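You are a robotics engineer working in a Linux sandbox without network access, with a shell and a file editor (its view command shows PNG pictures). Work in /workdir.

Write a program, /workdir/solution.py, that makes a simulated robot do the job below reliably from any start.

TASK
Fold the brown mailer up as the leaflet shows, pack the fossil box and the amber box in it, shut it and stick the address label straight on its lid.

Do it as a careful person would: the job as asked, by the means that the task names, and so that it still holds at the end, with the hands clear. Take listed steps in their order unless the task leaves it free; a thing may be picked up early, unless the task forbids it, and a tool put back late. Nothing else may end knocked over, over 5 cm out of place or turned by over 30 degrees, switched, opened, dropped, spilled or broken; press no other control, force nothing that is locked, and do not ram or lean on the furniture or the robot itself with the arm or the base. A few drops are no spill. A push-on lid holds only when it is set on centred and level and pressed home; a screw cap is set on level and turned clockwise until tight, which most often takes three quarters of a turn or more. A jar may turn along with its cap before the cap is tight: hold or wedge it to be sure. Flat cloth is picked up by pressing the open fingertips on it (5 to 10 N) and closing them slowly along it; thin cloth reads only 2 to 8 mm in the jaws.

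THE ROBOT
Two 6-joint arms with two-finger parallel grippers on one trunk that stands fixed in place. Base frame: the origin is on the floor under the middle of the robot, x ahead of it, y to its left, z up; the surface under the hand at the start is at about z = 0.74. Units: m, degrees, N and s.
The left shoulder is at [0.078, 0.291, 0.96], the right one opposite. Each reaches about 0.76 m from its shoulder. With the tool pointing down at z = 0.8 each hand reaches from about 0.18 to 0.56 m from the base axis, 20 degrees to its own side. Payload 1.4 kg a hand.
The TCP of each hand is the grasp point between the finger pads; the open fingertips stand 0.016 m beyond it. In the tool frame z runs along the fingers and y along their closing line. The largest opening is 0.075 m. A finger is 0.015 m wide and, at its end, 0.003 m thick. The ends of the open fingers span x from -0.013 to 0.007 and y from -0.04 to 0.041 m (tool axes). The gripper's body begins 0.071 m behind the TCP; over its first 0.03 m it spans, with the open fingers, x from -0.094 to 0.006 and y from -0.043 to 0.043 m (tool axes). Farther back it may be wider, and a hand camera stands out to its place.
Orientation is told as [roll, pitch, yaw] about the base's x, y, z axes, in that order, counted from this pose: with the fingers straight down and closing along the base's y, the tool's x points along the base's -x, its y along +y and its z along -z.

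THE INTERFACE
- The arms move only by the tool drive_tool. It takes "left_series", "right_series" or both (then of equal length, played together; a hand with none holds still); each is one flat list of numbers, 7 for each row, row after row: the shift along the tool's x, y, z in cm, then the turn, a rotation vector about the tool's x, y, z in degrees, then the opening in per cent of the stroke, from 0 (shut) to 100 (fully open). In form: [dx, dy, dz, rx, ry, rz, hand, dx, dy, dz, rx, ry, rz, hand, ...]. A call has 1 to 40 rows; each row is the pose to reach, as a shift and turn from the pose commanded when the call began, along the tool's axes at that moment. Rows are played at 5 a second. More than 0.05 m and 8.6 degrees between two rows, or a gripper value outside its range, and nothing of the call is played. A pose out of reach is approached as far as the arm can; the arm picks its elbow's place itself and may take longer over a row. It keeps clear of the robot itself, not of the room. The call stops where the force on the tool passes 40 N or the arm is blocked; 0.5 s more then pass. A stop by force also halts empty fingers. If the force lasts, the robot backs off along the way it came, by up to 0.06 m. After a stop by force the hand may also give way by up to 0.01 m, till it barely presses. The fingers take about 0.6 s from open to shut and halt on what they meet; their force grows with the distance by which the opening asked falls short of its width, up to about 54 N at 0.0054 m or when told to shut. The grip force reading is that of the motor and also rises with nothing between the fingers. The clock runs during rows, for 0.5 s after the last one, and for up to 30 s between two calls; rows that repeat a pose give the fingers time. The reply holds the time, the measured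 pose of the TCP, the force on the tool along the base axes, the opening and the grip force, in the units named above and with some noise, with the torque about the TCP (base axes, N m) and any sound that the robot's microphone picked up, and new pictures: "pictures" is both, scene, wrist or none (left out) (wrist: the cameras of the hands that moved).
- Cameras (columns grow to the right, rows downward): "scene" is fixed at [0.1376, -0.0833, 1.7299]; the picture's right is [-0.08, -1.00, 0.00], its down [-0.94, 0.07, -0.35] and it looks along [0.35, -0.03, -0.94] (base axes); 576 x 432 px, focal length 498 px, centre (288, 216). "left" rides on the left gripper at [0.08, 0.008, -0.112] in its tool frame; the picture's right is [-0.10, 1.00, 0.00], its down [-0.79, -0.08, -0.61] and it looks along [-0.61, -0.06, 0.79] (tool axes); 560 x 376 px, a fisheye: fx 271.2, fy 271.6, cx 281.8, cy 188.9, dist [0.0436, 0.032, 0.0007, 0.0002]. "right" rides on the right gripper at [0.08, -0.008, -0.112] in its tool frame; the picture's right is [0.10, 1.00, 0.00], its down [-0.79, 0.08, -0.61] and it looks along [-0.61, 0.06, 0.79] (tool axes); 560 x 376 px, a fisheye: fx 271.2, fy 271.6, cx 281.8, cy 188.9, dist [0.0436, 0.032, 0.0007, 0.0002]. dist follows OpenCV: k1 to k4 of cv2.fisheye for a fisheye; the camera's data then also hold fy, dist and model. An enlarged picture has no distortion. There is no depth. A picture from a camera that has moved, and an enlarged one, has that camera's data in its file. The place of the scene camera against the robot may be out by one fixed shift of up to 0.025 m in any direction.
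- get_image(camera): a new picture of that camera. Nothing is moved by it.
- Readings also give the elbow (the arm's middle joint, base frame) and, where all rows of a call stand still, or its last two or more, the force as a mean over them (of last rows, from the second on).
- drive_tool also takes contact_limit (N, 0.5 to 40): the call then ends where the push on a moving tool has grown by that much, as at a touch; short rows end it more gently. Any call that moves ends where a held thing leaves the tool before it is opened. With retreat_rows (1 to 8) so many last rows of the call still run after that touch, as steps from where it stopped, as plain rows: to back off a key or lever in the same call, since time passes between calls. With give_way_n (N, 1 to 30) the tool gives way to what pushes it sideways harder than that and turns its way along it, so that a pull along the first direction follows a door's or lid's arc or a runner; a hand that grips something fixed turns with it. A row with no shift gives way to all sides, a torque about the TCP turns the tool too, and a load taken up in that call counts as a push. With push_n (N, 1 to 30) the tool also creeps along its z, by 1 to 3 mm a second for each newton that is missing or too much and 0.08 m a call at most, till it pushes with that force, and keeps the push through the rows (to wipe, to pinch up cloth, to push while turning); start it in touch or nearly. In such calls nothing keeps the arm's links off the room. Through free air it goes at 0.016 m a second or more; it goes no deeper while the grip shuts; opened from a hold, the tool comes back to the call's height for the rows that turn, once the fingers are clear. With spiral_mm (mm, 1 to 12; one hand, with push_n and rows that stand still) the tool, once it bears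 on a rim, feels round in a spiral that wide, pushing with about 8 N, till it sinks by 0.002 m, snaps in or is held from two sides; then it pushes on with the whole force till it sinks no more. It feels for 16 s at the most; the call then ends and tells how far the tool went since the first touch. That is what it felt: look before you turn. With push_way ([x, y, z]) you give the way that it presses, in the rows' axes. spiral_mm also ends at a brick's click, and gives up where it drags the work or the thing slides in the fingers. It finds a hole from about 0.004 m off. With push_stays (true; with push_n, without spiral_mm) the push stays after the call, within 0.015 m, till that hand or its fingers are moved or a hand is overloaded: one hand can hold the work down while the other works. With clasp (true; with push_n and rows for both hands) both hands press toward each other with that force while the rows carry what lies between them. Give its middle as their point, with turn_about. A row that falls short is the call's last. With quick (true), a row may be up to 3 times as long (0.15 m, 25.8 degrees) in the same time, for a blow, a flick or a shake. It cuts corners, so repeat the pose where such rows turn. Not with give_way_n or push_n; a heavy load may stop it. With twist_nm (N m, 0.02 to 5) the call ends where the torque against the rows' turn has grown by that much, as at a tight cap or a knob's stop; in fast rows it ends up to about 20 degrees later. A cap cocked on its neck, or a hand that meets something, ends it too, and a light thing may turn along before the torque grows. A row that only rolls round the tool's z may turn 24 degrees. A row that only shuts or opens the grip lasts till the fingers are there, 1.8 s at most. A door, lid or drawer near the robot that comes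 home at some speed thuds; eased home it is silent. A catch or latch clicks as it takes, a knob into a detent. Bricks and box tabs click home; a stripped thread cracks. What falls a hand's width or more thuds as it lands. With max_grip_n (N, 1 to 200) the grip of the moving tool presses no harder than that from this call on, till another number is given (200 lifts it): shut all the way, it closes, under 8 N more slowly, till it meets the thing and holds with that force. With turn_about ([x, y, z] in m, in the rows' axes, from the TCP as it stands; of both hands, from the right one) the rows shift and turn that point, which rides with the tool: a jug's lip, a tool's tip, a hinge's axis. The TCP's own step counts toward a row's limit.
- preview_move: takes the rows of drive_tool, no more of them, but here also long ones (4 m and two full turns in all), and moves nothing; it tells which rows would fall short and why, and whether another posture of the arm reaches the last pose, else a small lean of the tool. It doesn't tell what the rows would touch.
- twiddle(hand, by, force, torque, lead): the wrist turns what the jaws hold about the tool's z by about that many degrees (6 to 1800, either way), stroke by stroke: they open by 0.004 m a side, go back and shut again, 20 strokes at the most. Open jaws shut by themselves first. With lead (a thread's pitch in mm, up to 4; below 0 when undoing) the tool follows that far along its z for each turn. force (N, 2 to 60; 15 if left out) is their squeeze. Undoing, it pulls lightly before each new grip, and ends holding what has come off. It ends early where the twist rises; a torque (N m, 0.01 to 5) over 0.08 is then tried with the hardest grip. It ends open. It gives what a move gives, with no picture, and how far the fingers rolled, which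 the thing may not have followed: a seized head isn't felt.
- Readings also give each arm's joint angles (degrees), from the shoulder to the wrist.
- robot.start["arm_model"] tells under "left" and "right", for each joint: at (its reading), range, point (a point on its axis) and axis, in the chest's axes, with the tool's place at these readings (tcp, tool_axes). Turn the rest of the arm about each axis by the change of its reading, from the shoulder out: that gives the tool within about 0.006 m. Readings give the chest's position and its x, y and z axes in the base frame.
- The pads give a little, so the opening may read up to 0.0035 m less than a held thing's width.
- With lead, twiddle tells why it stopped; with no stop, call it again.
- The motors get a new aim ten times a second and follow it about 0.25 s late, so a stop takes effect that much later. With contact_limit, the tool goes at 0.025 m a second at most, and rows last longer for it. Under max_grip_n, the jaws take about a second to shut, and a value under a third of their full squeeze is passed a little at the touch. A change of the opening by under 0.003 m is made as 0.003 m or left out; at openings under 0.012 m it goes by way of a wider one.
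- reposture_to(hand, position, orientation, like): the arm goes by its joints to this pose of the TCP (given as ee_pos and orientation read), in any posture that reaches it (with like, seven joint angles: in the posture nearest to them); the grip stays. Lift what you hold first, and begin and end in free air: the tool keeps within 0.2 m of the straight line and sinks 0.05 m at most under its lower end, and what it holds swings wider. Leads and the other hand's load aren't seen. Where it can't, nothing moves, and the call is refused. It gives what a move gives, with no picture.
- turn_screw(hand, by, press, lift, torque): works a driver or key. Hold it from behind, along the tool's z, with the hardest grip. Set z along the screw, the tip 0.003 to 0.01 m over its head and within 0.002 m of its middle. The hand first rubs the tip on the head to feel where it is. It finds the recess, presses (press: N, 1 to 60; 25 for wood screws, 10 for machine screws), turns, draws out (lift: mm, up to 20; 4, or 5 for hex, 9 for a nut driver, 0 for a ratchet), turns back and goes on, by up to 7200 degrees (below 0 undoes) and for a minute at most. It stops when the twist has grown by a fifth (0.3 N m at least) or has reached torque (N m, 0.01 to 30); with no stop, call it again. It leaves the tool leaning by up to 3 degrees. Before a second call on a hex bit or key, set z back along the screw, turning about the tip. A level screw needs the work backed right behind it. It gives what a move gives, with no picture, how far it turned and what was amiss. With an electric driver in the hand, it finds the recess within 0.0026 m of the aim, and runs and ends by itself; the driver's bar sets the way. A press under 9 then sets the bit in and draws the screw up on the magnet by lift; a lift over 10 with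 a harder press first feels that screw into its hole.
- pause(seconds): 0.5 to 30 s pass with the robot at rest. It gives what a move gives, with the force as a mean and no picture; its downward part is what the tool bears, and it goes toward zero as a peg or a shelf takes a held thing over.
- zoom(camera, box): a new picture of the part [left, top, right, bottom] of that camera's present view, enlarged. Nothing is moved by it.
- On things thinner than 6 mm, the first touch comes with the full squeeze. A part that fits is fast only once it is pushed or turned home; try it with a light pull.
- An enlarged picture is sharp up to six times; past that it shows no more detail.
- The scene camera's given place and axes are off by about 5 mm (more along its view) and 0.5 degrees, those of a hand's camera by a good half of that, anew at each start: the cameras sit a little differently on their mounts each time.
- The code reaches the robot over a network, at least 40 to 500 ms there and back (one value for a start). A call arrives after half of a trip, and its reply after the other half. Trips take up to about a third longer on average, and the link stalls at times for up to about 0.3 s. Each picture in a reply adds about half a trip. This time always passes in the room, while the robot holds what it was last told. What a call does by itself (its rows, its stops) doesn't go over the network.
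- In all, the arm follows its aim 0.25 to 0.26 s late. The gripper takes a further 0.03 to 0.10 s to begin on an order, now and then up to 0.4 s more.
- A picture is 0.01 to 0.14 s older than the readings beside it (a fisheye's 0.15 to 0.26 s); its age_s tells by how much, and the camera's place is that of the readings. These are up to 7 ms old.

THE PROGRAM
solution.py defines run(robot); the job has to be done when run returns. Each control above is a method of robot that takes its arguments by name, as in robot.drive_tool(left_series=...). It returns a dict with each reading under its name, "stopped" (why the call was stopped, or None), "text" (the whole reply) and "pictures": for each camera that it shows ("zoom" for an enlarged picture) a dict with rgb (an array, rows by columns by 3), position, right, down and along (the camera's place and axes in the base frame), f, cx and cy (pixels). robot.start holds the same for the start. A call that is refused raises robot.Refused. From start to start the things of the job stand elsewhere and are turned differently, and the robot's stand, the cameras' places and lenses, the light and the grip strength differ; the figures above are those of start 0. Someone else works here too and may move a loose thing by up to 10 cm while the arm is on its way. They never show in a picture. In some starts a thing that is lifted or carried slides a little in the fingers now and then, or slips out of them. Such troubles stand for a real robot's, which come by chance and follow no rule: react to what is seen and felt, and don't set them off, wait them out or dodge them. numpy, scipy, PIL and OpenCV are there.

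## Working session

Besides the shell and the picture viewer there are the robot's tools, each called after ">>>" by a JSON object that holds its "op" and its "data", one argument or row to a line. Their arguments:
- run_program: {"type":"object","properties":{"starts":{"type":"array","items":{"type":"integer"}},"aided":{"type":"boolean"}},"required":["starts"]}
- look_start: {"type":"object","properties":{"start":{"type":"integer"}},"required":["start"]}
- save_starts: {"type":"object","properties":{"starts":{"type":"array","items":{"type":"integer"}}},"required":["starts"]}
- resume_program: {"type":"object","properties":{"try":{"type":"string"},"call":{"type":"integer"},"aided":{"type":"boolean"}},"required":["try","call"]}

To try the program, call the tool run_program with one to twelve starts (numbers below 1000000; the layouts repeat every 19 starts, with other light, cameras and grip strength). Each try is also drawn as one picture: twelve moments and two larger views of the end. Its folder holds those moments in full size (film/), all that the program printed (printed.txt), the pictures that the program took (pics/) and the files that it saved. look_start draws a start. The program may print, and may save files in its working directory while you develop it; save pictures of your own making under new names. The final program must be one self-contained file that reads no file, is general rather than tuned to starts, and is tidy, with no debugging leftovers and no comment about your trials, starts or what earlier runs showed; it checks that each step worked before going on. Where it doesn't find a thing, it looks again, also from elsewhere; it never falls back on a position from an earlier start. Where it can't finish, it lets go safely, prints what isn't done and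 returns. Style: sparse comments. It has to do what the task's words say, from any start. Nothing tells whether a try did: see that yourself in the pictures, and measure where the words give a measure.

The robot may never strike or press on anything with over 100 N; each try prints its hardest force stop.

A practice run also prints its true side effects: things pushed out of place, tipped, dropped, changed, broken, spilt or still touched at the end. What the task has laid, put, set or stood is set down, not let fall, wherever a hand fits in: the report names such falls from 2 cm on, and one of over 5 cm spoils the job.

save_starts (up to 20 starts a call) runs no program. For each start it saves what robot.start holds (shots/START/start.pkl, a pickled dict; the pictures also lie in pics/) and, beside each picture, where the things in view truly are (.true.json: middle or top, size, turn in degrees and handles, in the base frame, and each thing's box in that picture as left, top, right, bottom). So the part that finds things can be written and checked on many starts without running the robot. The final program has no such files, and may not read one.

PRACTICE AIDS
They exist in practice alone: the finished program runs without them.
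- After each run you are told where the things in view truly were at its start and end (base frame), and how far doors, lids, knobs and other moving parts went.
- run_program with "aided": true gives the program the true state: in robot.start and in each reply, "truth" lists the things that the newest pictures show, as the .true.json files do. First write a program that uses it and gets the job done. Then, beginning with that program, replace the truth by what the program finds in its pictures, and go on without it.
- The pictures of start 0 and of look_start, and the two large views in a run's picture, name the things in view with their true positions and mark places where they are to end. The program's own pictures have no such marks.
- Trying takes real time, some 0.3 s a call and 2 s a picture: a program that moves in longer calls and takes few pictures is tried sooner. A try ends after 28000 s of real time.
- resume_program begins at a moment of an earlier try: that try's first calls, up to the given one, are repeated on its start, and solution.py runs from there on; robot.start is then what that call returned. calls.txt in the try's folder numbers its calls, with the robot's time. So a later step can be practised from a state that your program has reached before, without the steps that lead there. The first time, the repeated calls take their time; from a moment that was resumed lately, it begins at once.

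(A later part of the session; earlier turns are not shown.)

```bash
cd /workdir; cat core.py
```

```text
LEFT,RIGHT=1,-1;HAND={LEFT:'left',RIGHT:'right'}
DOWN=np.diag([-1.,1,-1]);JI=[0,1,3,4,5,6]
STIFF=np.array([80,80,80,10,10,10.])
FLEX=rad([.06,.05,.07,.5,.3,.2]);PLAY=rad([-.19,-.05,-.05,0,-.1,-.1]);QMID=np.array([0,.7,1.5,.7,1.57,0])
ARM_SIGMA=np.r_[rad([1.8]*6),rad([.8]*6),FLEX*.7,rad([.3,.25,.25,.4,.35,.35]),[.7]*3,[1.]*3]
SCENE,CREASES,THING,STATES=slice(3,9),slice(69,85),85,88;ARM={LEFT:9,RIGHT:39}
class Trouble(Exception):
    """A move or a look went wrong."""
class Kin:
    def __init__(s,m):
        chest=np.array([0,0,960.])
        s.at=rad(m['at'])[JI]; s.lim=rad(m['range'])[JI]
        s.pt=np.array(m['point'])[JI]*1000+chest; s.ax=unit(np.array(m['axis'])[JI])
        U,_,V=np.linalg.svd(np.array(m['tool_axes']).T); s.T=frame(U@V,np.array(m['tcp'])*1000+chest)
    def fk(s,q):
        R=np.eye(3);t=np.zeros(3);P=[];A=[]
        for pt,ax,Ri in zip(s.pt,s.ax,Rv(s.ax*(q-s.at)[:,None])):
            P.append(R@pt+t);A.append(R@ax);t=t+R@(pt-Ri@pt);R=R@Ri
        return frame(R,t)@s.T,np.array(P),np.array(A)
    def solve(s,T):
        """Joint angles for tool poses, in closed form."""
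        T0,pt,ax=s.fk(rad([0,0,90,0,90,0]));centre=np.array([pt[4,0],*pt[5,1:]]);upper,fore=(pt[2:4]-pt[1:3])[:,::2]@[1,1j]
        w=T[...,:3,:3]@app(inv(T0),centre)+T[...,:3,3]-pt[0];heading=np.arctan2(w[...,1],w[...,0])
        x,z=(Rv(-UP*heading.reshape(-1,1)).reshape(T[...,:3,:3].shape)@T[...,:3,k,None] for k in(0,2));x,z=x[...,0],z[...,0]
        pitch=np.arctan2(-z[...,2],z[...,0]);down=np.stack([-np.sin(pitch),0*pitch,-np.cos(pitch)],-1)
        d=np.hypot(w[...,0],w[...,1])+1j*w[...,2]-(pt[1]-pt[0])[::2]@[1,1j]-(centre[0]-pt[3,0])*np.exp(-1j*pitch)
        bend=np.arccos(np.clip((abs(d)**2-abs(upper)**2-abs(fore)**2)/2/abs(upper*fore),-1,1))
        q2=np.angle(upper/d*(1+abs(fore/upper)*np.exp(-1j*bend)));q3=bend-np.angle(upper/fore)
        return np.stack([heading*ax[0,2],q2,q3+np.pi/2,pitch-q2-q3,np.pi/2+np.arcsin(np.clip(z[...,1],-1,1))*ax[4,2],np.arctan2(dot(np.cross(down,x),z),dot(down,x))[...,0]*ax[5,0]],-1)
    def room(s,q):
        """Roughly how many mm the tool is from a joint's limit or the arm's full stretch."""
        return np.minimum(3*np.degrees(np.minimum(q-s.lim[:,0],s.lim[:,1]-q).min(-1)),510*(.995-np.cos(q[...,2]/2-rad(7))))
    def within(s,q,margin):
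        """Keeps angles off the joints' limits, and the arm off its full stretch."""
        q=q+max(rad(28+margin)-q[2],0)*np.array([0,-.5,1,-.5,0,0]);return np.clip(q,s.lim[:,0]+rad(margin),s.lim[:,1]-rad(margin))
    def ik(s,T,q=None):
        q=s.solve(T) if q is None else q.copy()
        for _ in range(15):
            T0,P,A=s.fk(q);J=np.vstack([np.cross(A,T0[:3,3]-P).T,A.T*200])
            e=np.r_[T[:3,3]-T0[:3,3],rv(T[:3,:3]@T0[:3,:3].T)*200]
            if np.abs(e).max()<.01:break
            d=np.linalg.solve(J.T@J+10*np.eye(6),J.T@e);q=s.within(q+d*min(1,.4/np.abs(d).max()),-4)
        return q,norm(e)<15
    def loads(s,q,p,F):
        T,P,A=s.fk(q);g=np.zeros(6)
        for m,c,k in((1.2,(P[1]+P[2])/2,2),(1,(P[2]+P[3])/2,3),(.45,P[3]*.3+P[4]*.7,4),(.4,P[5],5),(.7,app(T,[-40,0,-90]),6)):
            g[:k]-=np.cross(A[:k],c-P[:k])[:,2]*m*.0098
        return g,np.cross(A,p-P)@F/1000
def tipoff(g,side): return np.array([-2,side*g/2,16.])
class P:
    """A fingertip's place (side 0: between both), the tool's rotation, the opening, and the force to press with."""
    def __init__(s,p,R,g=0,side=0,F=(0,0,0)): s.p=np.array(p,float);s.R=R;s.g=g;s.side=side;s.F=np.array(F,float)
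    def T(s): return frame(s.R,s.p-s.R@tipoff(s.g,s.side))
    def moved(s,M): return P(app(M,s.p),M[:3,:3]@s.R,s.g,s.side,M[:3,:3]@s.F)
    def on(s,side): return s.but(p=app(s.T(),tipoff(s.g,side)),side=side)
    def at(s,T): return s.but(p=app(T,tipoff(s.g,s.side)),R=T[:3,:3])
    def to(s,o,t): return P(s.p+(o.p-s.p)*t,s.R@Rv(rv(s.R.T@o.R)*t),s.g+(o.g-s.g)*t,o.side,s.F+(o.F-s.F)*t)
    def but(s,d=0,**k): return P(**{**vars(s),'p':s.p+d,**k})
    def slack(s): return s.but(F=(0,0,0))
def W(h,p,o,g=0,side=0,F=(0,0,0)):
    """A pose of the left hand with o = yaw, pitch and roll, mirrored for the right one."""
    m=np.array([1,h,1]);return P(m*p,Rz(h*o[0])@Rx(h*o[2])@Ry(-o[1])@DOWN,g,h*side,m*F)
def screws(A,Pt,C): return np.vstack([(np.cross(A,C[:3,3]-Pt)@C[:3,:3]).T,(A@C[:3,:3]).T*200])
def shifts(A,C): return np.vstack([(A@C[:3,:3]).T,np.zeros((3,len(A)))])
class Arm:
    """One soft arm: where its tool truly is, and what to command for a wanted pose and force."""
    def __init__(s,h,start,x):
        s.name=HAND[h];s.K=Kin(start['arm_model'][s.name]);s.x=x;s.dir=np.zeros(6);s.tau=np.zeros(6);s.read(start)
        s.goal=P([0,0,0],DOWN,min(s.w,75));s.cmd=s.Tr;s.here();s.lag=np.tile(rad([.28,.85,.65,.55,.45,.45]),(2,1))
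        s.mount=inv(s.Tr)@Cam(start['pictures'][s.name]).T;s.mount[:3,3]=80,8*h,-112
    def read(s,r):
        s.Tr=frame(Rot.from_euler('xyz',r[s.name+'_orientation'],degrees=True).as_matrix()@DOWN,np.array(r[s.name+'_ee_pos'])*1000)
        s.w=r[s.name+'_gripper_width']*1000;s.q=s.K.ik(s.Tr,rad(r[s.name+'_joint angles'])[JI])[0]
    def slip(s,q):
        """True minus read joint angles, their derivative by the calibration, and the torques of the wanted force."""
        g,t=s.K.loads(q,s.goal.p,s.goal.F);B=np.hstack([np.diag(v) for v in(np.ones(6),q-QMID,g-t,np.ones(6))])
        return B@s.x[:24]+FLEX*(g-t)+PLAY*s.dir,B,t
    def pose(s): return s.K.fk(s.q+s.slip(s.q)[0])
    def here(s): s.qt=s.q+s.slip(s.q)[0];s.goal=s.goal.at(s.pose()[0])
    def force(s):
        T,Pt,A=s.pose();p=s.goal.at(T).p;J=np.cross(A,p-Pt)
        return s.goal.F+np.linalg.solve(J.T@(J/STIFF[:,None])/1000,s.goal.p-p)
    def camera(s):
        T,Pt,A=s.pose();tip=frame(p=[0,0,16]);C=T@tip@twist(s.x[24:])@inv(tip)@s.mount;R=T[:3,:3]
        return C,np.c_[screws(A,Pt,C)@s.slip(s.q)[1],shifts(R.T,C),screws(R.T,app(T,[0,0,16]),C)/200]
    def aim(s,w):
        """The pose to command, and what it gives: the wanted pose, with no more force than the arm can strain for."""
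        q,ok=s.K.ik(w.T(),s.qt);s.goal=w;t=s.slip(q)[2];strain=norm(s.K.fk(q+t/STIFF)[0][:3,3]-w.T()[:3,3])
        if not ok:raise Trouble(f'{w.p.round()} is out of reach for the {s.name} arm')
        if strain>111:return s.aim(w.but(F=w.F*108/strain))
        s.dir=np.clip(s.dir+(q-s.qt+.15*(t-s.tau)/STIFF)/rad(.1),-1,1);s.qt=q;s.tau=t
        d,_,t=s.slip(q-s.slip(q)[0]);s.qd=q-d
        return s.K.fk(s.K.within(s.qd+s.dir*np.where(s.dir>0,*s.lag)+t/STIFF,.5))[0],w
def named(h,**ang): return {(k if k in PANELS else k+'LR'[h<0]):a for k,a in ang.items()}
def listed(path): return path if isinstance(path,list) else[path]
def shortened(last,rows):
    """Splits the rows that step farther than the robot allows."""
    out={h:[] for h in rows}
    for row in zip(*rows.values()):
        steps=[inv(last[h])@T for h,(T,_) in zip(rows,row)];n=int(max(max(norm(D[:3,3])/48,norm(rv(D[:3,:3]))/rad(8.3)) for D in steps))+1
        for h,D,(T,w) in zip(rows,steps,row):out[h]+=[(last[h]@frame(Rv(rv(D[:3,:3])*t),D[:3,3]*t),w) for t in np.arange(1,n+1)/n];last[h]=T
    return out
class Rig:
    """The robot, with one Kalman filter for the mailer, its creases, the thing in view, the scene camera and both arms' errors."""
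    def __init__(s,robot):
        s.r=robot;s.x=np.zeros(STATES);s.P=np.diag(np.r_[1,1,1,[14]*3,[1.7]*3,ARM_SIGMA,ARM_SIGMA,[.3]*16,1,1,1]**2)
        s.A={h:Arm(h,robot.start,s.x[k:k+30]) for h,k in ARM.items()};s.eye=Cam(robot.start['pictures']['scene'])
        s.fixed=set();s.holding={};s.carrying=set();s.clicks=0;s.obstacles=[];s.put_back=None;s.edge=0;s.foot=TABLE;s.places={};s.reserved=[]
        s.parked={h:parking(h,a.K,s.eye.T[:3,3]) for h,a in s.A.items()}
    @property
    def M(s): return frame(Rv(UP*s.x[2]),[*s.x[:2],TABLE])
    @property
    def ang(s): return dict(zip(HINGES,s.x[CREASES]))
    def angle(s,h,name): return s.ang[name if name in PANELS else name+'LR'[h<0]]
    def place(s,thing): return frame(Rv(UP*s.x[THING+2]),[*s.x[THING:THING+2],s.foot]) if thing else s.M
    def scene(s): return s.eye.T@twist(s.x[SCENE])
    def now(s,h): return s.A[h].goal.moved(inv(s.M))
    def tip(s,h): a=s.A[h];return app(inv(s.M)@a.pose()[0],tipoff(a.w,a.goal.side))
    def force(s,h): return s.M[:3,:3].T@s.A[h].force()
    def wait(s,seconds): s.r.pause(seconds=seconds)
    def assume(s,k,values,sd):
        k=k+np.arange(len(values));s.x[k]=values;s.P[k]=0;s.P[:,k]=0;s.P[k,k]=np.square(sd)
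    def expect(s,sd,h=LEFT,**ang):
        for name,a in named(h,**ang).items():s.assume(CREASES.start+HINGES.index(name),[a],sd)
    def fix(s,h=LEFT,**ang): s.expect(.05,h,**ang);s.fixed=s.fixed|set(named(h,**ang))
    def expect_thing(s,x,y,yaw,foot): s.assume(THING,[x,y,yaw],[6,6,.1]);s.foot=foot
    def doubt(s,mm): s.P[:3,:3]+=np.diag([mm,mm,mm/100])**2
    def fit(s,cam,C,Jc,loose,thing):
        """Fits the mailer or a thing to a picture and updates the filter; returns the share of its outline that was found."""
        O=s.place(thing);k=THING if thing else 0;n=7 if thing else 22;J=np.zeros((n,STATES));y0=np.zeros(n);extra=np.r_[[25.]*6,np.zeros(n-6)]
        J[:6]=Jc;J[:6,k:k+2]=shifts(np.eye(3)[:2],C);J[:6,k+2:k+3]=screws(UP[None],O[:3,3],C)
        if not thing:
            free=np.array([name not in s.fixed for name in HINGES]);J[6:,CREASES]=np.eye(16);y0[6:]=s.x[CREASES];extra[6:]=2*free-.2;s.P[CREASES,CREASES]+=np.diag(free*.3)
        spread=lambda:J@s.P@J.T+np.eye(n)*.25;S=spread()+np.diag(extra)
        y,H,hits,share=fit_thing(cam,inv(C)@O,y0,S,thing) if thing else fit_mailer(cam,inv(C)@O,y0,S)
        if hits<15 or share<.27:return 0
        pull=(H+inv(S))@(y-y0)
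        for i in range(8):
            S=spread();dy=np.linalg.solve(H+inv(S),pull)
            if dy[:6]@inv(S[:6,:6])@dy[:6]<9:break
            s.P+=np.diag(loose**2)*1.6**i
        S=spread();dy=np.linalg.solve(H+inv(S),pull);G=s.P@J.T@inv(S);s.x+=G@dy;s.P-=G@(S-inv(H+inv(S)))@G.T;s.P=(s.P+s.P.T)/2
        return share
    def picture(s,camera): return Cam(s.r.get_image(camera=camera)['pictures'][camera])
    def look(s,h,thing=None):
        k=ARM[h];C,Ja=s.A[h].camera();J=np.zeros((6,STATES));J[:,k:k+30]=-Ja;loose=np.zeros(STATES);loose[k:k+30]=ARM_SIGMA*np.repeat([.05,.1,.2,.7,.3],6)
        return s.fit(s.picture(HAND[h]),C,J,loose,thing)
    def survey(s,thing=None):
        half=np.array([4,3])*(16.25 if thing else 32.5);middle=app(inv(s.scene())@s.place(thing),(0,0,0) if thing else(40,0,30))
        u=np.clip(s.eye.px(middle),half,s.eye.rgb.shape[1::-1]-half);cam=Cam(s.r.zoom(camera='scene',box=np.r_[u-half,u+half].tolist())['pictures']['zoom'])
        C=s.scene()@inv(s.eye.T)@cam.T;J=np.zeros((6,STATES));loose=np.zeros(STATES);k=THING if thing else 0;loose[k:k+3]=1.5,1.5,rad(.7);axes=s.eye.T[:3,:3].T
        J[:,SCENE]=-np.hstack([shifts(axes,C),screws(axes,s.eye.T[:3,3],C)/200]);return s.fit(cam,C,J,loose,thing)
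    def check_mount(s,h):
        a=s.A[h];place,error,score=camera_place(Cam(s.r.zoom(camera=a.name,box=[175,70,390,285])['pictures']['zoom']),a.mount,a.w)
        if error<1.5 and score>.25:a.mount[:3,3]=place
    def anchor(s,h):
        """Makes the commanded pose a known one again."""
        a=s.A[h];a.cmd=a.Tr;orientation=Rot.from_matrix(a.Tr[:3,:3]@DOWN).as_euler('xyz',degrees=True)
        with suppress(s.r.Refused):a.read(s.r.reposture_to(hand=a.name,position=(a.Tr[:3,3]/1000).tolist(),orientation=orientation.tolist(),like=np.degrees(np.insert(a.q,2,0)).tolist()))
    def play(s,rows,**options):
        """Drives rows of (commanded pose, wanted pose) for each hand, and goes on after harmless stops."""
        stops=0
        while all(rows.values()):
            rows=shortened({h:s.A[h].cmd for h in rows},rows)
            series={HAND[h]+'_series':[float(v) for T,w in R[:40] for D in[inv(s.A[h].cmd)@T] for v in(*D[:3,3]/10,*np.degrees(rv(D[:3,:3])),np.clip(w.g/.75,0,100))] for h,R in rows.items()}
            reply=s.r.drive_tool(**series,**options);text=reply['text'];s.clicks+=''.join(re.findall('heard:.*',text)).count('click')
            stop=re.search(r'stopped in row (\d+) \((\w+) hand',text);by_holder=bool(stop) and stop[2]+'_series' not in series
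            harmless=bool(stop) and stops<4 and(by_holder or 'left the tool' in text);n=int(stop[1]) if harmless else 40
            for a in s.A.values():a.read(reply)
            for h,R in rows.items():s.A[h].cmd,s.A[h].goal=R[:n][-1];rows[h]=R[n-harmless:]
            if reply['stopped'] or 'out of reach' in text:
                held={h:s.now(h) for h in s.holding if h not in rows};stops+=1
                for h,a in s.A.items():s.anchor(h);a.goal=a.goal.slack();a.here()
                for h,w in held.items():s.bear(h,w.but(F=w.F*(1-.12*by_holder)),s.holding[h])
                if not harmless:raise Trouble(reply['stopped'] or 'a hand could not get to its pose')
    def go(s,paths,step=30,hold=0,free=0,**options):
        """Moves hands through poses in the mailer's frame; free > 0 says that they end in the air, to learn the joints' lag."""
        paths={h:[w.moved(s.M) for w in listed(path)] for h,path in paths.items()};legs=list(zip(*paths.values()));rows={h:[] for h in paths}
        for k,leg in enumerate(legs):
            pairs=[((rows[h][-1] if k else s.A[h].goal).on(w.side),w) for h,w in zip(paths,leg)]
            n=int(np.ceil(max(max(1,norm(w.p-v.p)/step,np.degrees(norm(rv(v.R.T@w.R)))/5.5,norm(w.F-v.F)/2.5,norm(w.T()[:3,3]-v.T()[:3,3])/32) for v,w in pairs)))
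            last=k==len(legs)-1;times=np.r_[1:n,[n-.35,n-.1] if last and step>10 else[],[n]*(1+hold*last)]/n
            for h,(v,w) in zip(paths,pairs):rows[h]+=[v.to(w,t) for t in times]
        for h in paths:
            a=s.A[h];k=ARM[h]+18+np.arange(6);keep=np.exp(-norm(a.K.solve(rows[h][-1].T())-a.qt)/.6)
            s.x[k]*=keep;s.P[k]*=keep;s.P[:,k]*=keep;s.P[k,k]+=ARM_SIGMA[18:24]**2*(1-keep**2)
        try:
            plans={h:copy(s.A[h]) for h in paths};rows={h:[plans[h].aim(w) for w in R] for h,R in rows.items()}
            s.play(rows,**options)
            for h,plan in plans.items():a=s.A[h];a.dir,a.qt,a.qd,a.tau=plan.dir,plan.qt,plan.qd,plan.tau
        except(Trouble,s.r.Refused) as error:
            for h in paths:s.holding.pop(h,None);s.A[h].qt=s.A[h].K.solve(s.A[h].goal.T())
            raise Trouble(str(error)) from None
        for h in paths:
            a=s.A[h]
            if free and norm(s.tip(h)-s.now(h).p)>17:raise Trouble(f'something is in the way of the {a.name} hand')
            a.lag=np.clip(a.lag+np.array([a.dir==1,a.dir==-1])*(a.qd-a.q)*a.dir*free,rad(-.2),rad(1.2))
    def move(s,h,path,**options): s.go({h:path},**options)
    def bear(s,h,w,where,**options):
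        """Lets a hand hold the mailer down, with less force if the robot stops at that much."""
        try:s.move(h,w,**options)
        except Trouble:s.move(h,w.but(F=w.F*.8),**options)
        s.holding[h]=where
    def arc(s,h,path):
        """Leads up to a path from above, along a line that is straight in the joints."""
        K=s.A[h].K;path=listed(path);start=s.now(h).slack().but(UP*4);up,over=(w.but(UP*max(130-w.p[2],5)) for w in(start,path[0]))
        joints=lambda w,margin:K.within(K.ik(w.moved(s.M).T())[0],margin);pose=lambda w,q:w.at(inv(s.M)@K.fk(q)[0]);s.holding.pop(h,None)
        q0,q1=joints(up,6),joints(over,6);return [pose(start,joints(start,-3))]+[pose(over if t else up,q0+(q1-q0)*t) for t in np.arange(7)/6]+path
    def swing(s,h,path,**options): s.go({h:s.arc(h,path)},**options)
    def aside(s,*hands):
        out={h:s.parked[h].moved(inv(s.M)).but(g=0 if h in s.carrying else 40) for h in hands or HAND}
        paths={h:s.arc(h,w) for h,w in out.items() if norm(s.now(h).p-w.p)>20}
        if paths:s.go(paths)
        for h in paths:
            if norm(s.tip(h)-out[h].p)>16:s.anchor(h)
    def insist(s,h,least=0):
        """Adds the level force that the fingertip lacks to get to its place."""
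        w=s.now(h);ahead=unit(w.F*[1,1,0]);more=(s.force(h)-w.F)*[1,1,0];more+=ahead*max(least-more@ahead,0)
        s.move(h,w.but(F=w.F+more*2.5/max(norm(more),2.5)),hold=2)
    def check_pinch(s,h,least=1,most=6):
        if not least<s.A[h].w<most:raise Trouble(f'the fingers hold {s.A[h].w:.1f} mm')
class Rehearsal(Rig):
    """Notes the poses that steps would go through, and moves nothing."""
    def __init__(s,b):
        vars(s).update(vars(b),x=b.x.copy(),P=b.P.copy(),A={h:copy(a) for h,a in b.A.items()},holding=dict(b.holding),carrying=set())
        s.poses={h:[b.now(h)]*(h in b.holding) for h in HAND}
    def go(s,paths,**options):
        for h,path in paths.items():s.poses[h]+=listed(path);s.A[h].goal=s.poses[h][-1].moved(s.M)
    def arc(s,h,path): s.holding.pop(h,None);return path
    def tip(s,h): return s.now(h).p
    def force(s,h): return s.now(h).F
    def look(s,*_): return 1
    survey=wait=aside=check_pinch=insist=look
def ring(x,y,z): return densify([(*p,z) for p in((x[0],y[0]),(x[1],y[0]),(x[1],y[1]),(x[0],y[1]),(x[0],y[0]))],22)
HULL=np.vstack([ring((-94,6),(-43,43),z) for z in(-55,-101)]+[ring((-80,-8),(-36,36),z) for z in(-135,-170)]+[ring((72,98),(-22,22),z) for z in(-100,-128)]+[[(x,y,z) for x,z in((-95,-40),(-60,-28),(4,-25)) for y in(-25,25)]])
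def block(O,x,y,z): return inv(O@frame(p=np.mean([x,y,z],1))),np.ptp([x,y,z],axis=1)/2
TRUNK=[block(np.eye(4),(-300,175),(-600,600),(0,860))]+[block(np.eye(4),(-300,190),(h*200,h*400),(0,930)) for h in HAND]
OPEN_MAILER=[block(np.eye(4),*size) for size in(((-56,56),(-88,88),(0,64)),((44,66),(-123,123),(0,145)),((40,70),(-76,76),(0,218)))]
def parking(h,K,eye):
    """A pose to wait in, in which the arm hides little of the table from the scene camera."""
    rays=unit(np.array(list(product(range(260,600,30),range(-420,421,40),(TABLE,TABLE+80))))-eye)
    def hidden(w):
        limbs=densify(K.fk(K.solve(w.T()))[1][1:],30);body=np.vstack([limbs,app(w.T(),HULL)])-eye
        radius=np.r_[[55]*len(limbs),[20]*len(HULL)];along=np.maximum(rays@body.T,0);return((body**2).sum(1)-along**2<radius**2).any(1).mean()
    poses=[W(h,p,(yaw,pitch,0)) for p,yaw,pitch in(((200,560,950),30,15),((30,570,950),60,15),((390,410,1080),20,45),((400,290,1080),0,45))]
    return min(poses,key=lambda w:hidden(w)+.04*poses.index(w))
def gap(points,blocks):
    """The least distance of some points from any of these blocks, below 0 inside."""
    points=np.moveaxis(points,-1,0).astype('f4',order='C');least=np.inf
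    for O,half in blocks:
        x,y,z=(abs(np.tensordot(row[:3],points,1)+row[3])-size for row,size in zip(O[:3].astype('f4'),half.astype('f4')))
        least=np.minimum(least,np.maximum(np.maximum(x,y),z).min(-1))
    return least
def ease(b,h,path,blocks=()):
    """How comfortably a hand takes these poses: the least of its clearance and its joints' room, 36 mm at most."""
    K=b.A[h].K;T=np.array([w.moved(b.M).T() for w in path]);points=np.vstack([app(t,HULL) for t in T])
    return min(K.room(K.solve(T)).min(),gap(points,[*TRUNK,*blocks]),points[:,2].min()-TABLE,36)
def frames(places): return np.array([frame(Rv(UP*yaw),[x,y,TABLE]) for x,y,yaw in places])
def carried(points,M): return points@M[:,:3,:3].transpose(0,2,1)+M[:,None,:3,3]
def thinned(cloud): return cloud[np.unique(np.round(cloud/12),axis=0,return_index=True)[1]]
def rim(b): return np.vstack([app(T,densify([(*p,0) for p in PANELS[n][3]],20)) for n,T in fold(b.ang).items()])
def comfort(b,steps,places):
    """The ease of some steps at each of these places of the mailer, counting what stands around it."""
    trial=Rehearsal(b)
    for step in steps:step(trial)
    M=frames(places);cloud=[rim(b)*[1,.95,1]];worst=np.minimum(places[:,0]-b.edge-70,36)
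    for h,poses in trial.poses.items():
        if poses:K=b.A[h].K;worst=np.minimum(worst,K.room(K.solve(M[:,None]@np.array([w.T() for w in poses]))).min(1))
        cloud+=[app(w.T(),HULL) for w in poses]+[[w.on(side).p for side in HAND] for w in poses]
    cloud=thinned(np.vstack(cloud));cloud=cloud[(cloud[:,2]<210)&(norm(cloud[:,:2],axis=1)>110)]
    for i in filter(len,np.array_split(np.flatnonzero(worst>-20),20)):
        gaps=[worst[i],gap(carried(cloud,M[i]),b.obstacles)+12,gap(carried(cloud[cloud[:,2]>20],M[i]),TRUNK)]
        if b.reserved:gaps.append(gap(carried(thinned(np.vstack(b.reserved)),inv(M[i])),OPEN_MAILER))
        worst[i]=np.min(gaps,0)
    return np.maximum(worst,-30)
def route(b,goal):
    """Frames from the mailer's place to a goal, on a line that is bowed to keep it off its neighbours."""
    t=np.linspace(0,1,7)[:,None];outline=rim(b);way=lambda bow:frames(b.x[:3]+(goal-b.x[:3])*t+np.sin(np.pi*t)*bow*[1,1,1/120])
    bows=np.array(list(product((0,-20,20),(0,-15,15,-30,30),(0,-15,15))))*min(norm((goal-b.x[:3])*[1,1,120])/100,1)
    return way(max(bows,key=lambda bow:min(gap(carried(outline,way(bow)[1:-1]),b.obstacles).min(),6)-norm(bow)/10))
def best_place(b,steps,later=()):
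    """The worth of the best place of the mailer for some steps, and that place."""
    grid=np.stack(np.meshgrid(range(258,472,12),range(-140,161,20),rad(range(-42,43,6)),indexing='ij'),-1);places=grid.reshape(-1,3)
    worth=np.minimum(comfort(b,steps,places),27);around=uniform_filter(worth.reshape(grid.shape[:3]),3,mode='constant').ravel()
    worth=(worth+np.minimum(around,worth))/2-norm((places-b.x[:3])*[1,1,120],axis=1)/50;top=np.argsort(-worth)[:150]
    if later:worth[top]+=.4*np.minimum(comfort(b,later,places[top]),24)
    k=top[worth[top].argmax()];return worth[k],places[k]
```

```bash
cd /workdir; cat lg.sh sum.sh; grep -n "shut_lid\|^\*" runs/094_start229/log.txt | tail -30
```

```text
# lg.sh RUN FROM TO
awk -v a=$2 -v b=$3 '{n=($1=="L"||$1=="*")?$2:$1} n+0==n{k=n} k>=a&&k<=b' runs/$1/log.txt | cut -c1-${4:-170} | sed 's/  */ /g;s/\. / /g;s/\.\]/]/g'
# sum.sh N [regex]: short summary of the last N runs
for d in $(ls -d runs/* | tail -${1:-1}); do echo "== $d"; grep -E "^\*|TEXT|REFUSED|FAILED${2:+|$2}" $d/log.txt | grep -Ev "click, click|STAGE|(moving|finding) the mailer ok|holding the front wall ok${V:+|$V}" | sed -E 's/the commanded pose is now the measured one//;s/\(the readings are from after the stop\)//;s/  +/ /g;s/\. / /g;s/\.\]/]/g' | cut -c1-${W:-170}; done
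264:* 227 folding in the right front ear ok [367.  72.  18.] back=89(86) earBL=-9(-9) earFR=90(90) earBR=90(89)
311:* 274 rolling the right side wall ok [367.  72.  18.] back=89(86) earBL=-9(-9) earFR=91 earBR=90 outerR=40(46) topR=55(20) innerR=45(0)
313:* STAGE 5 call 275 t 770.8 second_side
322:* 284 holding the front wall ok [367.  73.  18.] earBL=-9
330:* 290 moving the mailer ok [398.  23.  -5.] earBL=-9
340:* 301 folding in the left back ear ok [399.  22.  -6.] earBL=100(96)
350:* 312 folding in the left front ear ok [399.  22.  -5.] earFL=91(87) earBL=99(96)
385:* 347 rolling the left side wall ok [399.  22.  -5.] earFL=90 earBL=99 outerL=40 topL=55(20) innerL=45(2)
387:* STAGE 6 call 348 t 1019.5 pack_boxes
400:* INJECT drop fossil box 0
406:* TROUBLE 366 packing the fossil box : the fingers hold 0.3 mm ['step', 'put_box', 'put_box']
428:* 390 packing the fossil box ok [391.  23.  -5.] 
448:* 412 packing the amber box ok [392.  23.  -5.] 
450:* STAGE 7 call 413 t 1174.5 fold_lid
457:* 419 holding the front wall ok [390.  23.  -6.] 
458:* 419 moving the mailer ok [390.  23.  -6.] 
468:* 431 folding the right wing ok [392.  24.  -6.] wingR=96
477:* 440 holding the front wall ok [393.  25.  -6.] wingR=96(91)
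478:* 440 moving the mailer ok [393.  25.  -6.] wingR=96(91)
488:* 451 folding the left wing ok [394.  23.  -7.] wingL=93 wingR=96(91)
496:* 457 moving the mailer ok [394.  13.  30.] wingL=91 wingR=97(91)
505:* 467 bending the tuck flap ok [394.  13.  31.] tuck=40 wingL=90 wingR=98(91)
506:* STAGE 8 call 467 t 1378.6 shut_lid
507:   468 let_go<shut_lid r [-59. -47.  39.] err [ 1.   0.4 -2.2] F [-0.4 -0.4  1.2] w 35.5
508:   469 let_go<shut_lid r [-59. -77. 106.] err [-1.2  1.1 -0.1] F [ 0.1 -0.2  0.1] w 35.5
522:* TROUBLE 486 shutting the lid : the shut mailer is not to be seen ['<lambda>']
528:* TROUBLE 492 shutting the lid : the mailer is not where it was ['<lambda>', 'shut']
536:* TROUBLE 501 shutting the lid : the mailer is not where it was ['<lambda>', 'shut']
541:* END 507 Unfinished('shutting the lid') [('rest', 1089), ('shut_lid', 1001), ('attempt', 1081), ('attempt', 636)]
542:* truth tuck=78 lid=14 wingL=92 wingR=91 topL=80 back=90 earBL=90 innerL=99 outerL=90 topR=81 front=90
```

```bash
cd /workdir; bash lg.sh 094_start229 452 507 220; ls runs/094_start229 runs/094_start229/film; sed -n 470,490p runs/094_start229/calls.txt | cut -c1-200
```

```text
 452 carry<settle r [-57 -48 36] err [ 1.5 -0.5 -0.7] F [-0.3 -0.2 -1.4] w 2.4
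 453 carry<settle r [-57 -48 36] err [-6 -0.3 -2.2] F [ 0.6 0 -1.6] w 2.4
 454 carry<settle r [-57 -48 36] err [-5.1 -0.2 -2.3] F [ 0.5 -0 -14.4] w 2.4
 L 455 scene 156/0.56 [397 14 31] err [-10.1 1.6 0.5] wingL=91 wingR=97(91)
 L 456 right 191/0.49 [394 13 30] err [-12.6 1.2 0.5] tip [ 2.4 -2.8 0.4] wingL=91 wingR=97(91)
 457 carry<settle r [-53 -47 36] err [-0.9 -0.1 -1.8] F [ -0.1 -0.2 -14.2] w 2.4
* 457 moving the mailer ok [394 13 30] wingL=91 wingR=97(91)
 458 bend_tuck<loud l [ 58 81 229] err [-0.9 2.3 -4.3] F [-0.1 0.2 1.1] w 43.3
 L 459 left 138/0.69 [395 13 30] err [-11.2 1.4 -0.7] tip [ 0.4 1 -0.1] wingL=91(92) wingR=97(91)
 460 bend_tuck<loud l [ 58 48 191] err [1.2 0.4 0.6] F [-0.1 -0.3 -0.3] w 43.3
 461 bend_tuck<loud l [ 58 48 191] err [ 0.1 -0.2 -0.9] F [-0.1 0.4 0.5] w 2.0
 462 bend_tuck<loud l [ 30 48 171] err [0.9 0.4 2.1] F [ 1.6 -0.2 -0.4] w 2.0
 464 bend_tuck<loud l [ 16 81 214] err [ 0.3 -3.6 5.4] F [ 0.3 0 -0.8] w 30.1
 L 465 left 174/0.53 [394 13 31] err [-11.8 1.1 -0.5] tip [ 0.3 -0.1 0.6] tuck=42(42) wingL=91(92) wingR=97(91)
 L 467 scene 219/0.62 [394 13 31] err [-11.6 1.2 -0.3] tuck=40 wingL=90 wingR=98(91)
* 467 bending the tuck flap ok [394 13 31] tuck=40 wingL=90 wingR=98(91)
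* STAGE 8 call 467 t 1378.6 shut_lid
 468 let_go<shut_lid r [-59 -47 39] err [ 1 0.4 -2.2] F [-0.4 -0.4 1.2] w 35.5
 469 let_go<shut_lid r [-59 -77 106] err [-1.2 1.1 -0.1] F [ 0.1 -0.2 0.1] w 35.5
 L 471 scene 181/0.48 [394 13 32] err [-10.6 1.8 0.8] tuck=40 wingL=90 wingR=98
 472 shut<loud l [ 44 25 231] err [ 0.5 -0.9 -1 ] F [-0.1 0.3 0.4] w 66.0
 L 473 left 103/0.59 [394 13 32] err [-11.1 2.4 0.7] tip [ 0.7 -0.9 -0.5] tuck=40(42) wingL=91(92) wingR=98(91)
 474 shut<loud l [ 43 25 200] err [-0.1 -0.7 -0 ] F [0 0.2 0.1] w 66.0
 475 shut<loud l [ 6 25 146] err [ 1.1 1.3 -4.6] F [ 0.9 0.3 -3.3] w 54.6
 476 shut<loud l [ 26 25 136] err [ 1.1 1.8 -6.5] F [-0.9 0.5 -2.3] w 38.8
 477 shut<loud l [-24 25 81] err [ 8.3 -0.3 6.5] F [-1.6 -0.1 -3.6] w 39.1
 478 shut<loud l [-14 25 65] err [27.7 1 29.3] F [ -1.2 -5.7 -18 ] w 67.2
 479 shut<loud l [-14 25 65] err [27.3 0.5 24.8] F [ -1.9 -4.5 -23.6] w 67.3
 481 withdraw<shut l [-14 25 65] err [21.7 -8.6 30.5] F [ -0.5 -4.6 -11.3] w 67.2
 482 withdraw<shut l [-14 42 131] err [ 3.9 -0.2 -0.5] F [-0.9 0.3 0.8] w 67.0
 L 484 scene FAILED 5/0.01 [394 13 32] err [ 137.9 -514.6 -88.3] lid=65(6) tuck=88(95) wingL=91(92) wingR=98(91)
 L 486 scene FAILED 52/0.12 [570 196 0] err [ 314 -332 -120] lid=65(6) tuck=88(95) wingL=91(92) wingR=98(91)
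* TROUBLE 486 shutting the lid : the shut mailer is not to be seen ['<lambda>']
 L 487 scene FAILED 1/0.00 [394 13 32] err [ 137.9 -514.6 -88.3] lid=65(6) tuck=88(95) wingL=91(92) wingR=98(91)
 L 489 scene FAILED 45/0.11 [570 202 0] err [ 314 -326 -120] lid=65(6) tuck=88(95) wingL=91(92) wingR=98(91)
 490 shut<loud l [-67 25 112] err [-1.4 -1.3 0.1] F [0.3 0.4 0.3] w 66.1
 L 491 left FAILED 1/0.00 [394 13 32] err [ 122.9 -495.6 -87.3] tip [0 0 0] lid=65 tuck=88 wingL=91 wingR=98
 L 492 left FAILED 2/0.01 [394 13 32] err [ 122.9 -495.6 -87.3] tip [0 0 0] lid=65 tuck=88 wingL=91 wingR=98
* TROUBLE 492 shutting the lid : the mailer is not where it was ['<lambda>', 'shut']
 493 withdraw<recover l [-67 25 112] err [-1.1 -2.4 0.5] F [0.3 0.5 0.4] w 66.1
 494 withdraw<recover l [-67 42 178] err [ 2.7 -1.7 0.4] F [-0.4 0.2 0.1] w 66.1
 L 496 scene FAILED 6/0.01 [394 13 32] err [ 122.9 -495.6 -87.3] lid=65(14) tuck=88(78) wingL=91(92) wingR=98(91)
 L 498 scene FAILED 46/0.11 [570 196 0] err [ 299 -313 -119] lid=65(14) tuck=88(78) wingL=91(92) wingR=98(91)
 499 shut<loud l [-67 25 112] err [-0.2 -0.3 -1.5] F [0.1 0.4 0.9] w 66.0
 L 500 left FAILED 1/0.00 [394 13 32] err [ 122.9 -495.6 -87.3] tip [0 0 0] lid=65 tuck=88 wingL=91 wingR=98
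 L 501 left FAILED 3/0.01 [394 13 32] err [ 122.9 -495.6 -87.3] tip [0 0 0] lid=65 tuck=88 wingL=91 wingR=98
* TROUBLE 501 shutting the lid : the mailer is not where it was ['<lambda>', 'shut']
 502 withdraw<recover l [-67 25 112] err [-0.3 -0.9 -0.8] F [0.1 0.4 0.6] w 66.0
 503 withdraw<recover l [-67 42 178] err [ 1.6 -1.1 -1.4] F [-0.2 0.5 0.8] w 66.0
 L 505 scene FAILED 1/0.00 [394 13 32] err [ 122.9 -495.6 -87.3] lid=65(14) tuck=88(78) wingL=91(92) wingR=98(91)
 L 507 scene FAILED 54/0.13 [573 190 0] err [ 302 -319 -119] lid=65(14) tuck=88(78) wingL=91(92) wingR=98(91)
* END 507 Unfinished('shutting the lid') [('rest', 1089), ('shut_lid', 1001), ('attempt', 1081), ('attempt', 636)]
* truth tuck=78 lid=14 wingL=92 wingR=91 topL=80 back=90 earBL=90 innerL=99 outerL=90 topR=81 front=90
runs/094_start229:
at_0.pkl
at_101.pkl
at_126.pkl
at_147.pkl
at_159.pkl
at_173.pkl
at_18.pkl
at_192.pkl
at_198.pkl
at_210.pkl
at_216.pkl
at_227.pkl
at_275.pkl
at_278.pkl
at_284.pkl
at_290.pkl
at_301.pkl
at_312.pkl
at_348.pkl
at_370.pkl
at_390.pkl
at_413.pkl
at_419.pkl
at_43.pkl
at_434.pkl
at_440.pkl
at_451.pkl
at_457.pkl
at_467.pkl
at_471.pkl
at_489.pkl
at_498.pkl
at_78.pkl
calls.txt
film
film.png
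fit_003.pkl
fit_006.pkl
fit_008.pkl
fit_010.pkl
fit_011.pkl
fit_014.pkl
fit_016.pkl
fit_018.pkl
fit_020.pkl
fit_021.pkl
fit_025.pkl
fit_026.pkl
fit_029.pkl
fit_031.pkl
fit_032.pkl
fit_036.pkl
fit_037.pkl
fit_039.pkl
fit_040.pkl
fit_043.pkl
fit_045.pkl
fit_050.pkl
fit_057.pkl
fit_058.pkl
fit_060.pkl
fit_067.pkl
fit_068.pkl
fit_070.pkl
fit_077.pkl
fit_078.pkl
fit_080.pkl
fit_085.pkl
fit_098.pkl
fit_099.pkl
fit_100.pkl
fit_103.pkl
fit_104.pkl
fit_108.pkl
fit_109.pkl
fit_112.pkl
fit_114.pkl
fit_115.pkl
fit_119.pkl
fit_120.pkl
fit_122.pkl
fit_123.pkl
fit_126.pkl
fit_128.pkl
fit_133.pkl
fit_135.pkl
fit_147.pkl
fit_149.pkl
fit_152.pkl
fit_154.pkl
fit_159.pkl
fit_161.pkl
fit_162.pkl
fit_166.pkl
fit_167.pkl
fit_169.pkl
fit_170.pkl
fit_173.pkl
fit_175.pkl
fit_180.pkl
fit_182.pkl
fit_192.pkl
fit_196.pkl
fit_197.pkl
fit_201.pkl
fit_208.pkl
fit_210.pkl
fit_216.pkl
fit_218.pkl
fit_225.pkl
fit_227.pkl
fit_229.pkl
fit_236.pkl
fit_237.pkl
fit_239.pkl
fit_246.pkl
fit_247.pkl
fit_249.pkl
fit_260.pkl
fit_261.pkl
fit_262.pkl
fit_263.pkl
fit_275.pkl
fit_280.pkl
fit_284.pkl
fit_288.pkl
fit_289.pkl
fit_292.pkl
fit_299.pkl
fit_301.pkl
fit_303.pkl
fit_310.pkl
fit_312.pkl
fit_314.pkl
fit_321.pkl
fit_322.pkl
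fit_324.pkl
fit_335.pkl
fit_336.pkl
fit_348.pkl
fit_352.pkl
fit_354.pkl
fit_356.pkl
fit_358.pkl
fit_370.pkl
fit_372.pkl
fit_374.pkl
fit_376.pkl
fit_383.pkl
fit_388.pkl
fit_392.pkl
fit_394.pkl
fit_396.pkl
fit_403.pkl
fit_408.pkl
fit_412.pkl
fit_413.pkl
fit_415.pkl
fit_419.pkl
fit_422.pkl
fit_429.pkl
fit_431.pkl
fit_436.pkl
fit_440.pkl
fit_442.pkl
fit_449.pkl
fit_451.pkl
fit_455.pkl
fit_456.pkl
fit_459.pkl
fit_465.pkl
fit_467.pkl
fit_471.pkl
fit_473.pkl
fit_484.pkl
fit_486.pkl
fit_487.pkl
fit_489.pkl
fit_491.pkl
fit_492.pkl
fit_496.pkl
fit_498.pkl
fit_500.pkl
fit_501.pkl
fit_505.pkl
fit_507.pkl
log.txt
pics
printed.txt
solution.py

runs/094_start229/film:
00_0s.png
01_30s.png
02_103s.png
03_163s.png
04_263s.png
05_458s.png
06_648s.png
07_856s.png
08_1034s.png
09_1237s.png
10_1445s.png
11_1492s.png
470 1392.7 s drive_tool
471 1392.9 s zoom
472 1400.0 s drive_tool
473 1400.2 s get_image
474 1402.5 s drive_tool
475 1406.9 s drive_tool
476 1408.9 s drive_tool
477 1412.0 s drive_tool
478 1415.2 s drive_tool
479 1418.2 s drive_tool
480 1428.9 s pause
481 1432.2 s drive_tool
482 1434.5 s drive_tool
483 1441.1 s drive_tool
484 1441.3 s zoom
485 1442.2 s get_image
486 1443.2 s zoom
487 1444.2 s zoom
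488 1445.2 s get_image
489 1446.2 s zoom
490 1453.6 s drive_tool
```

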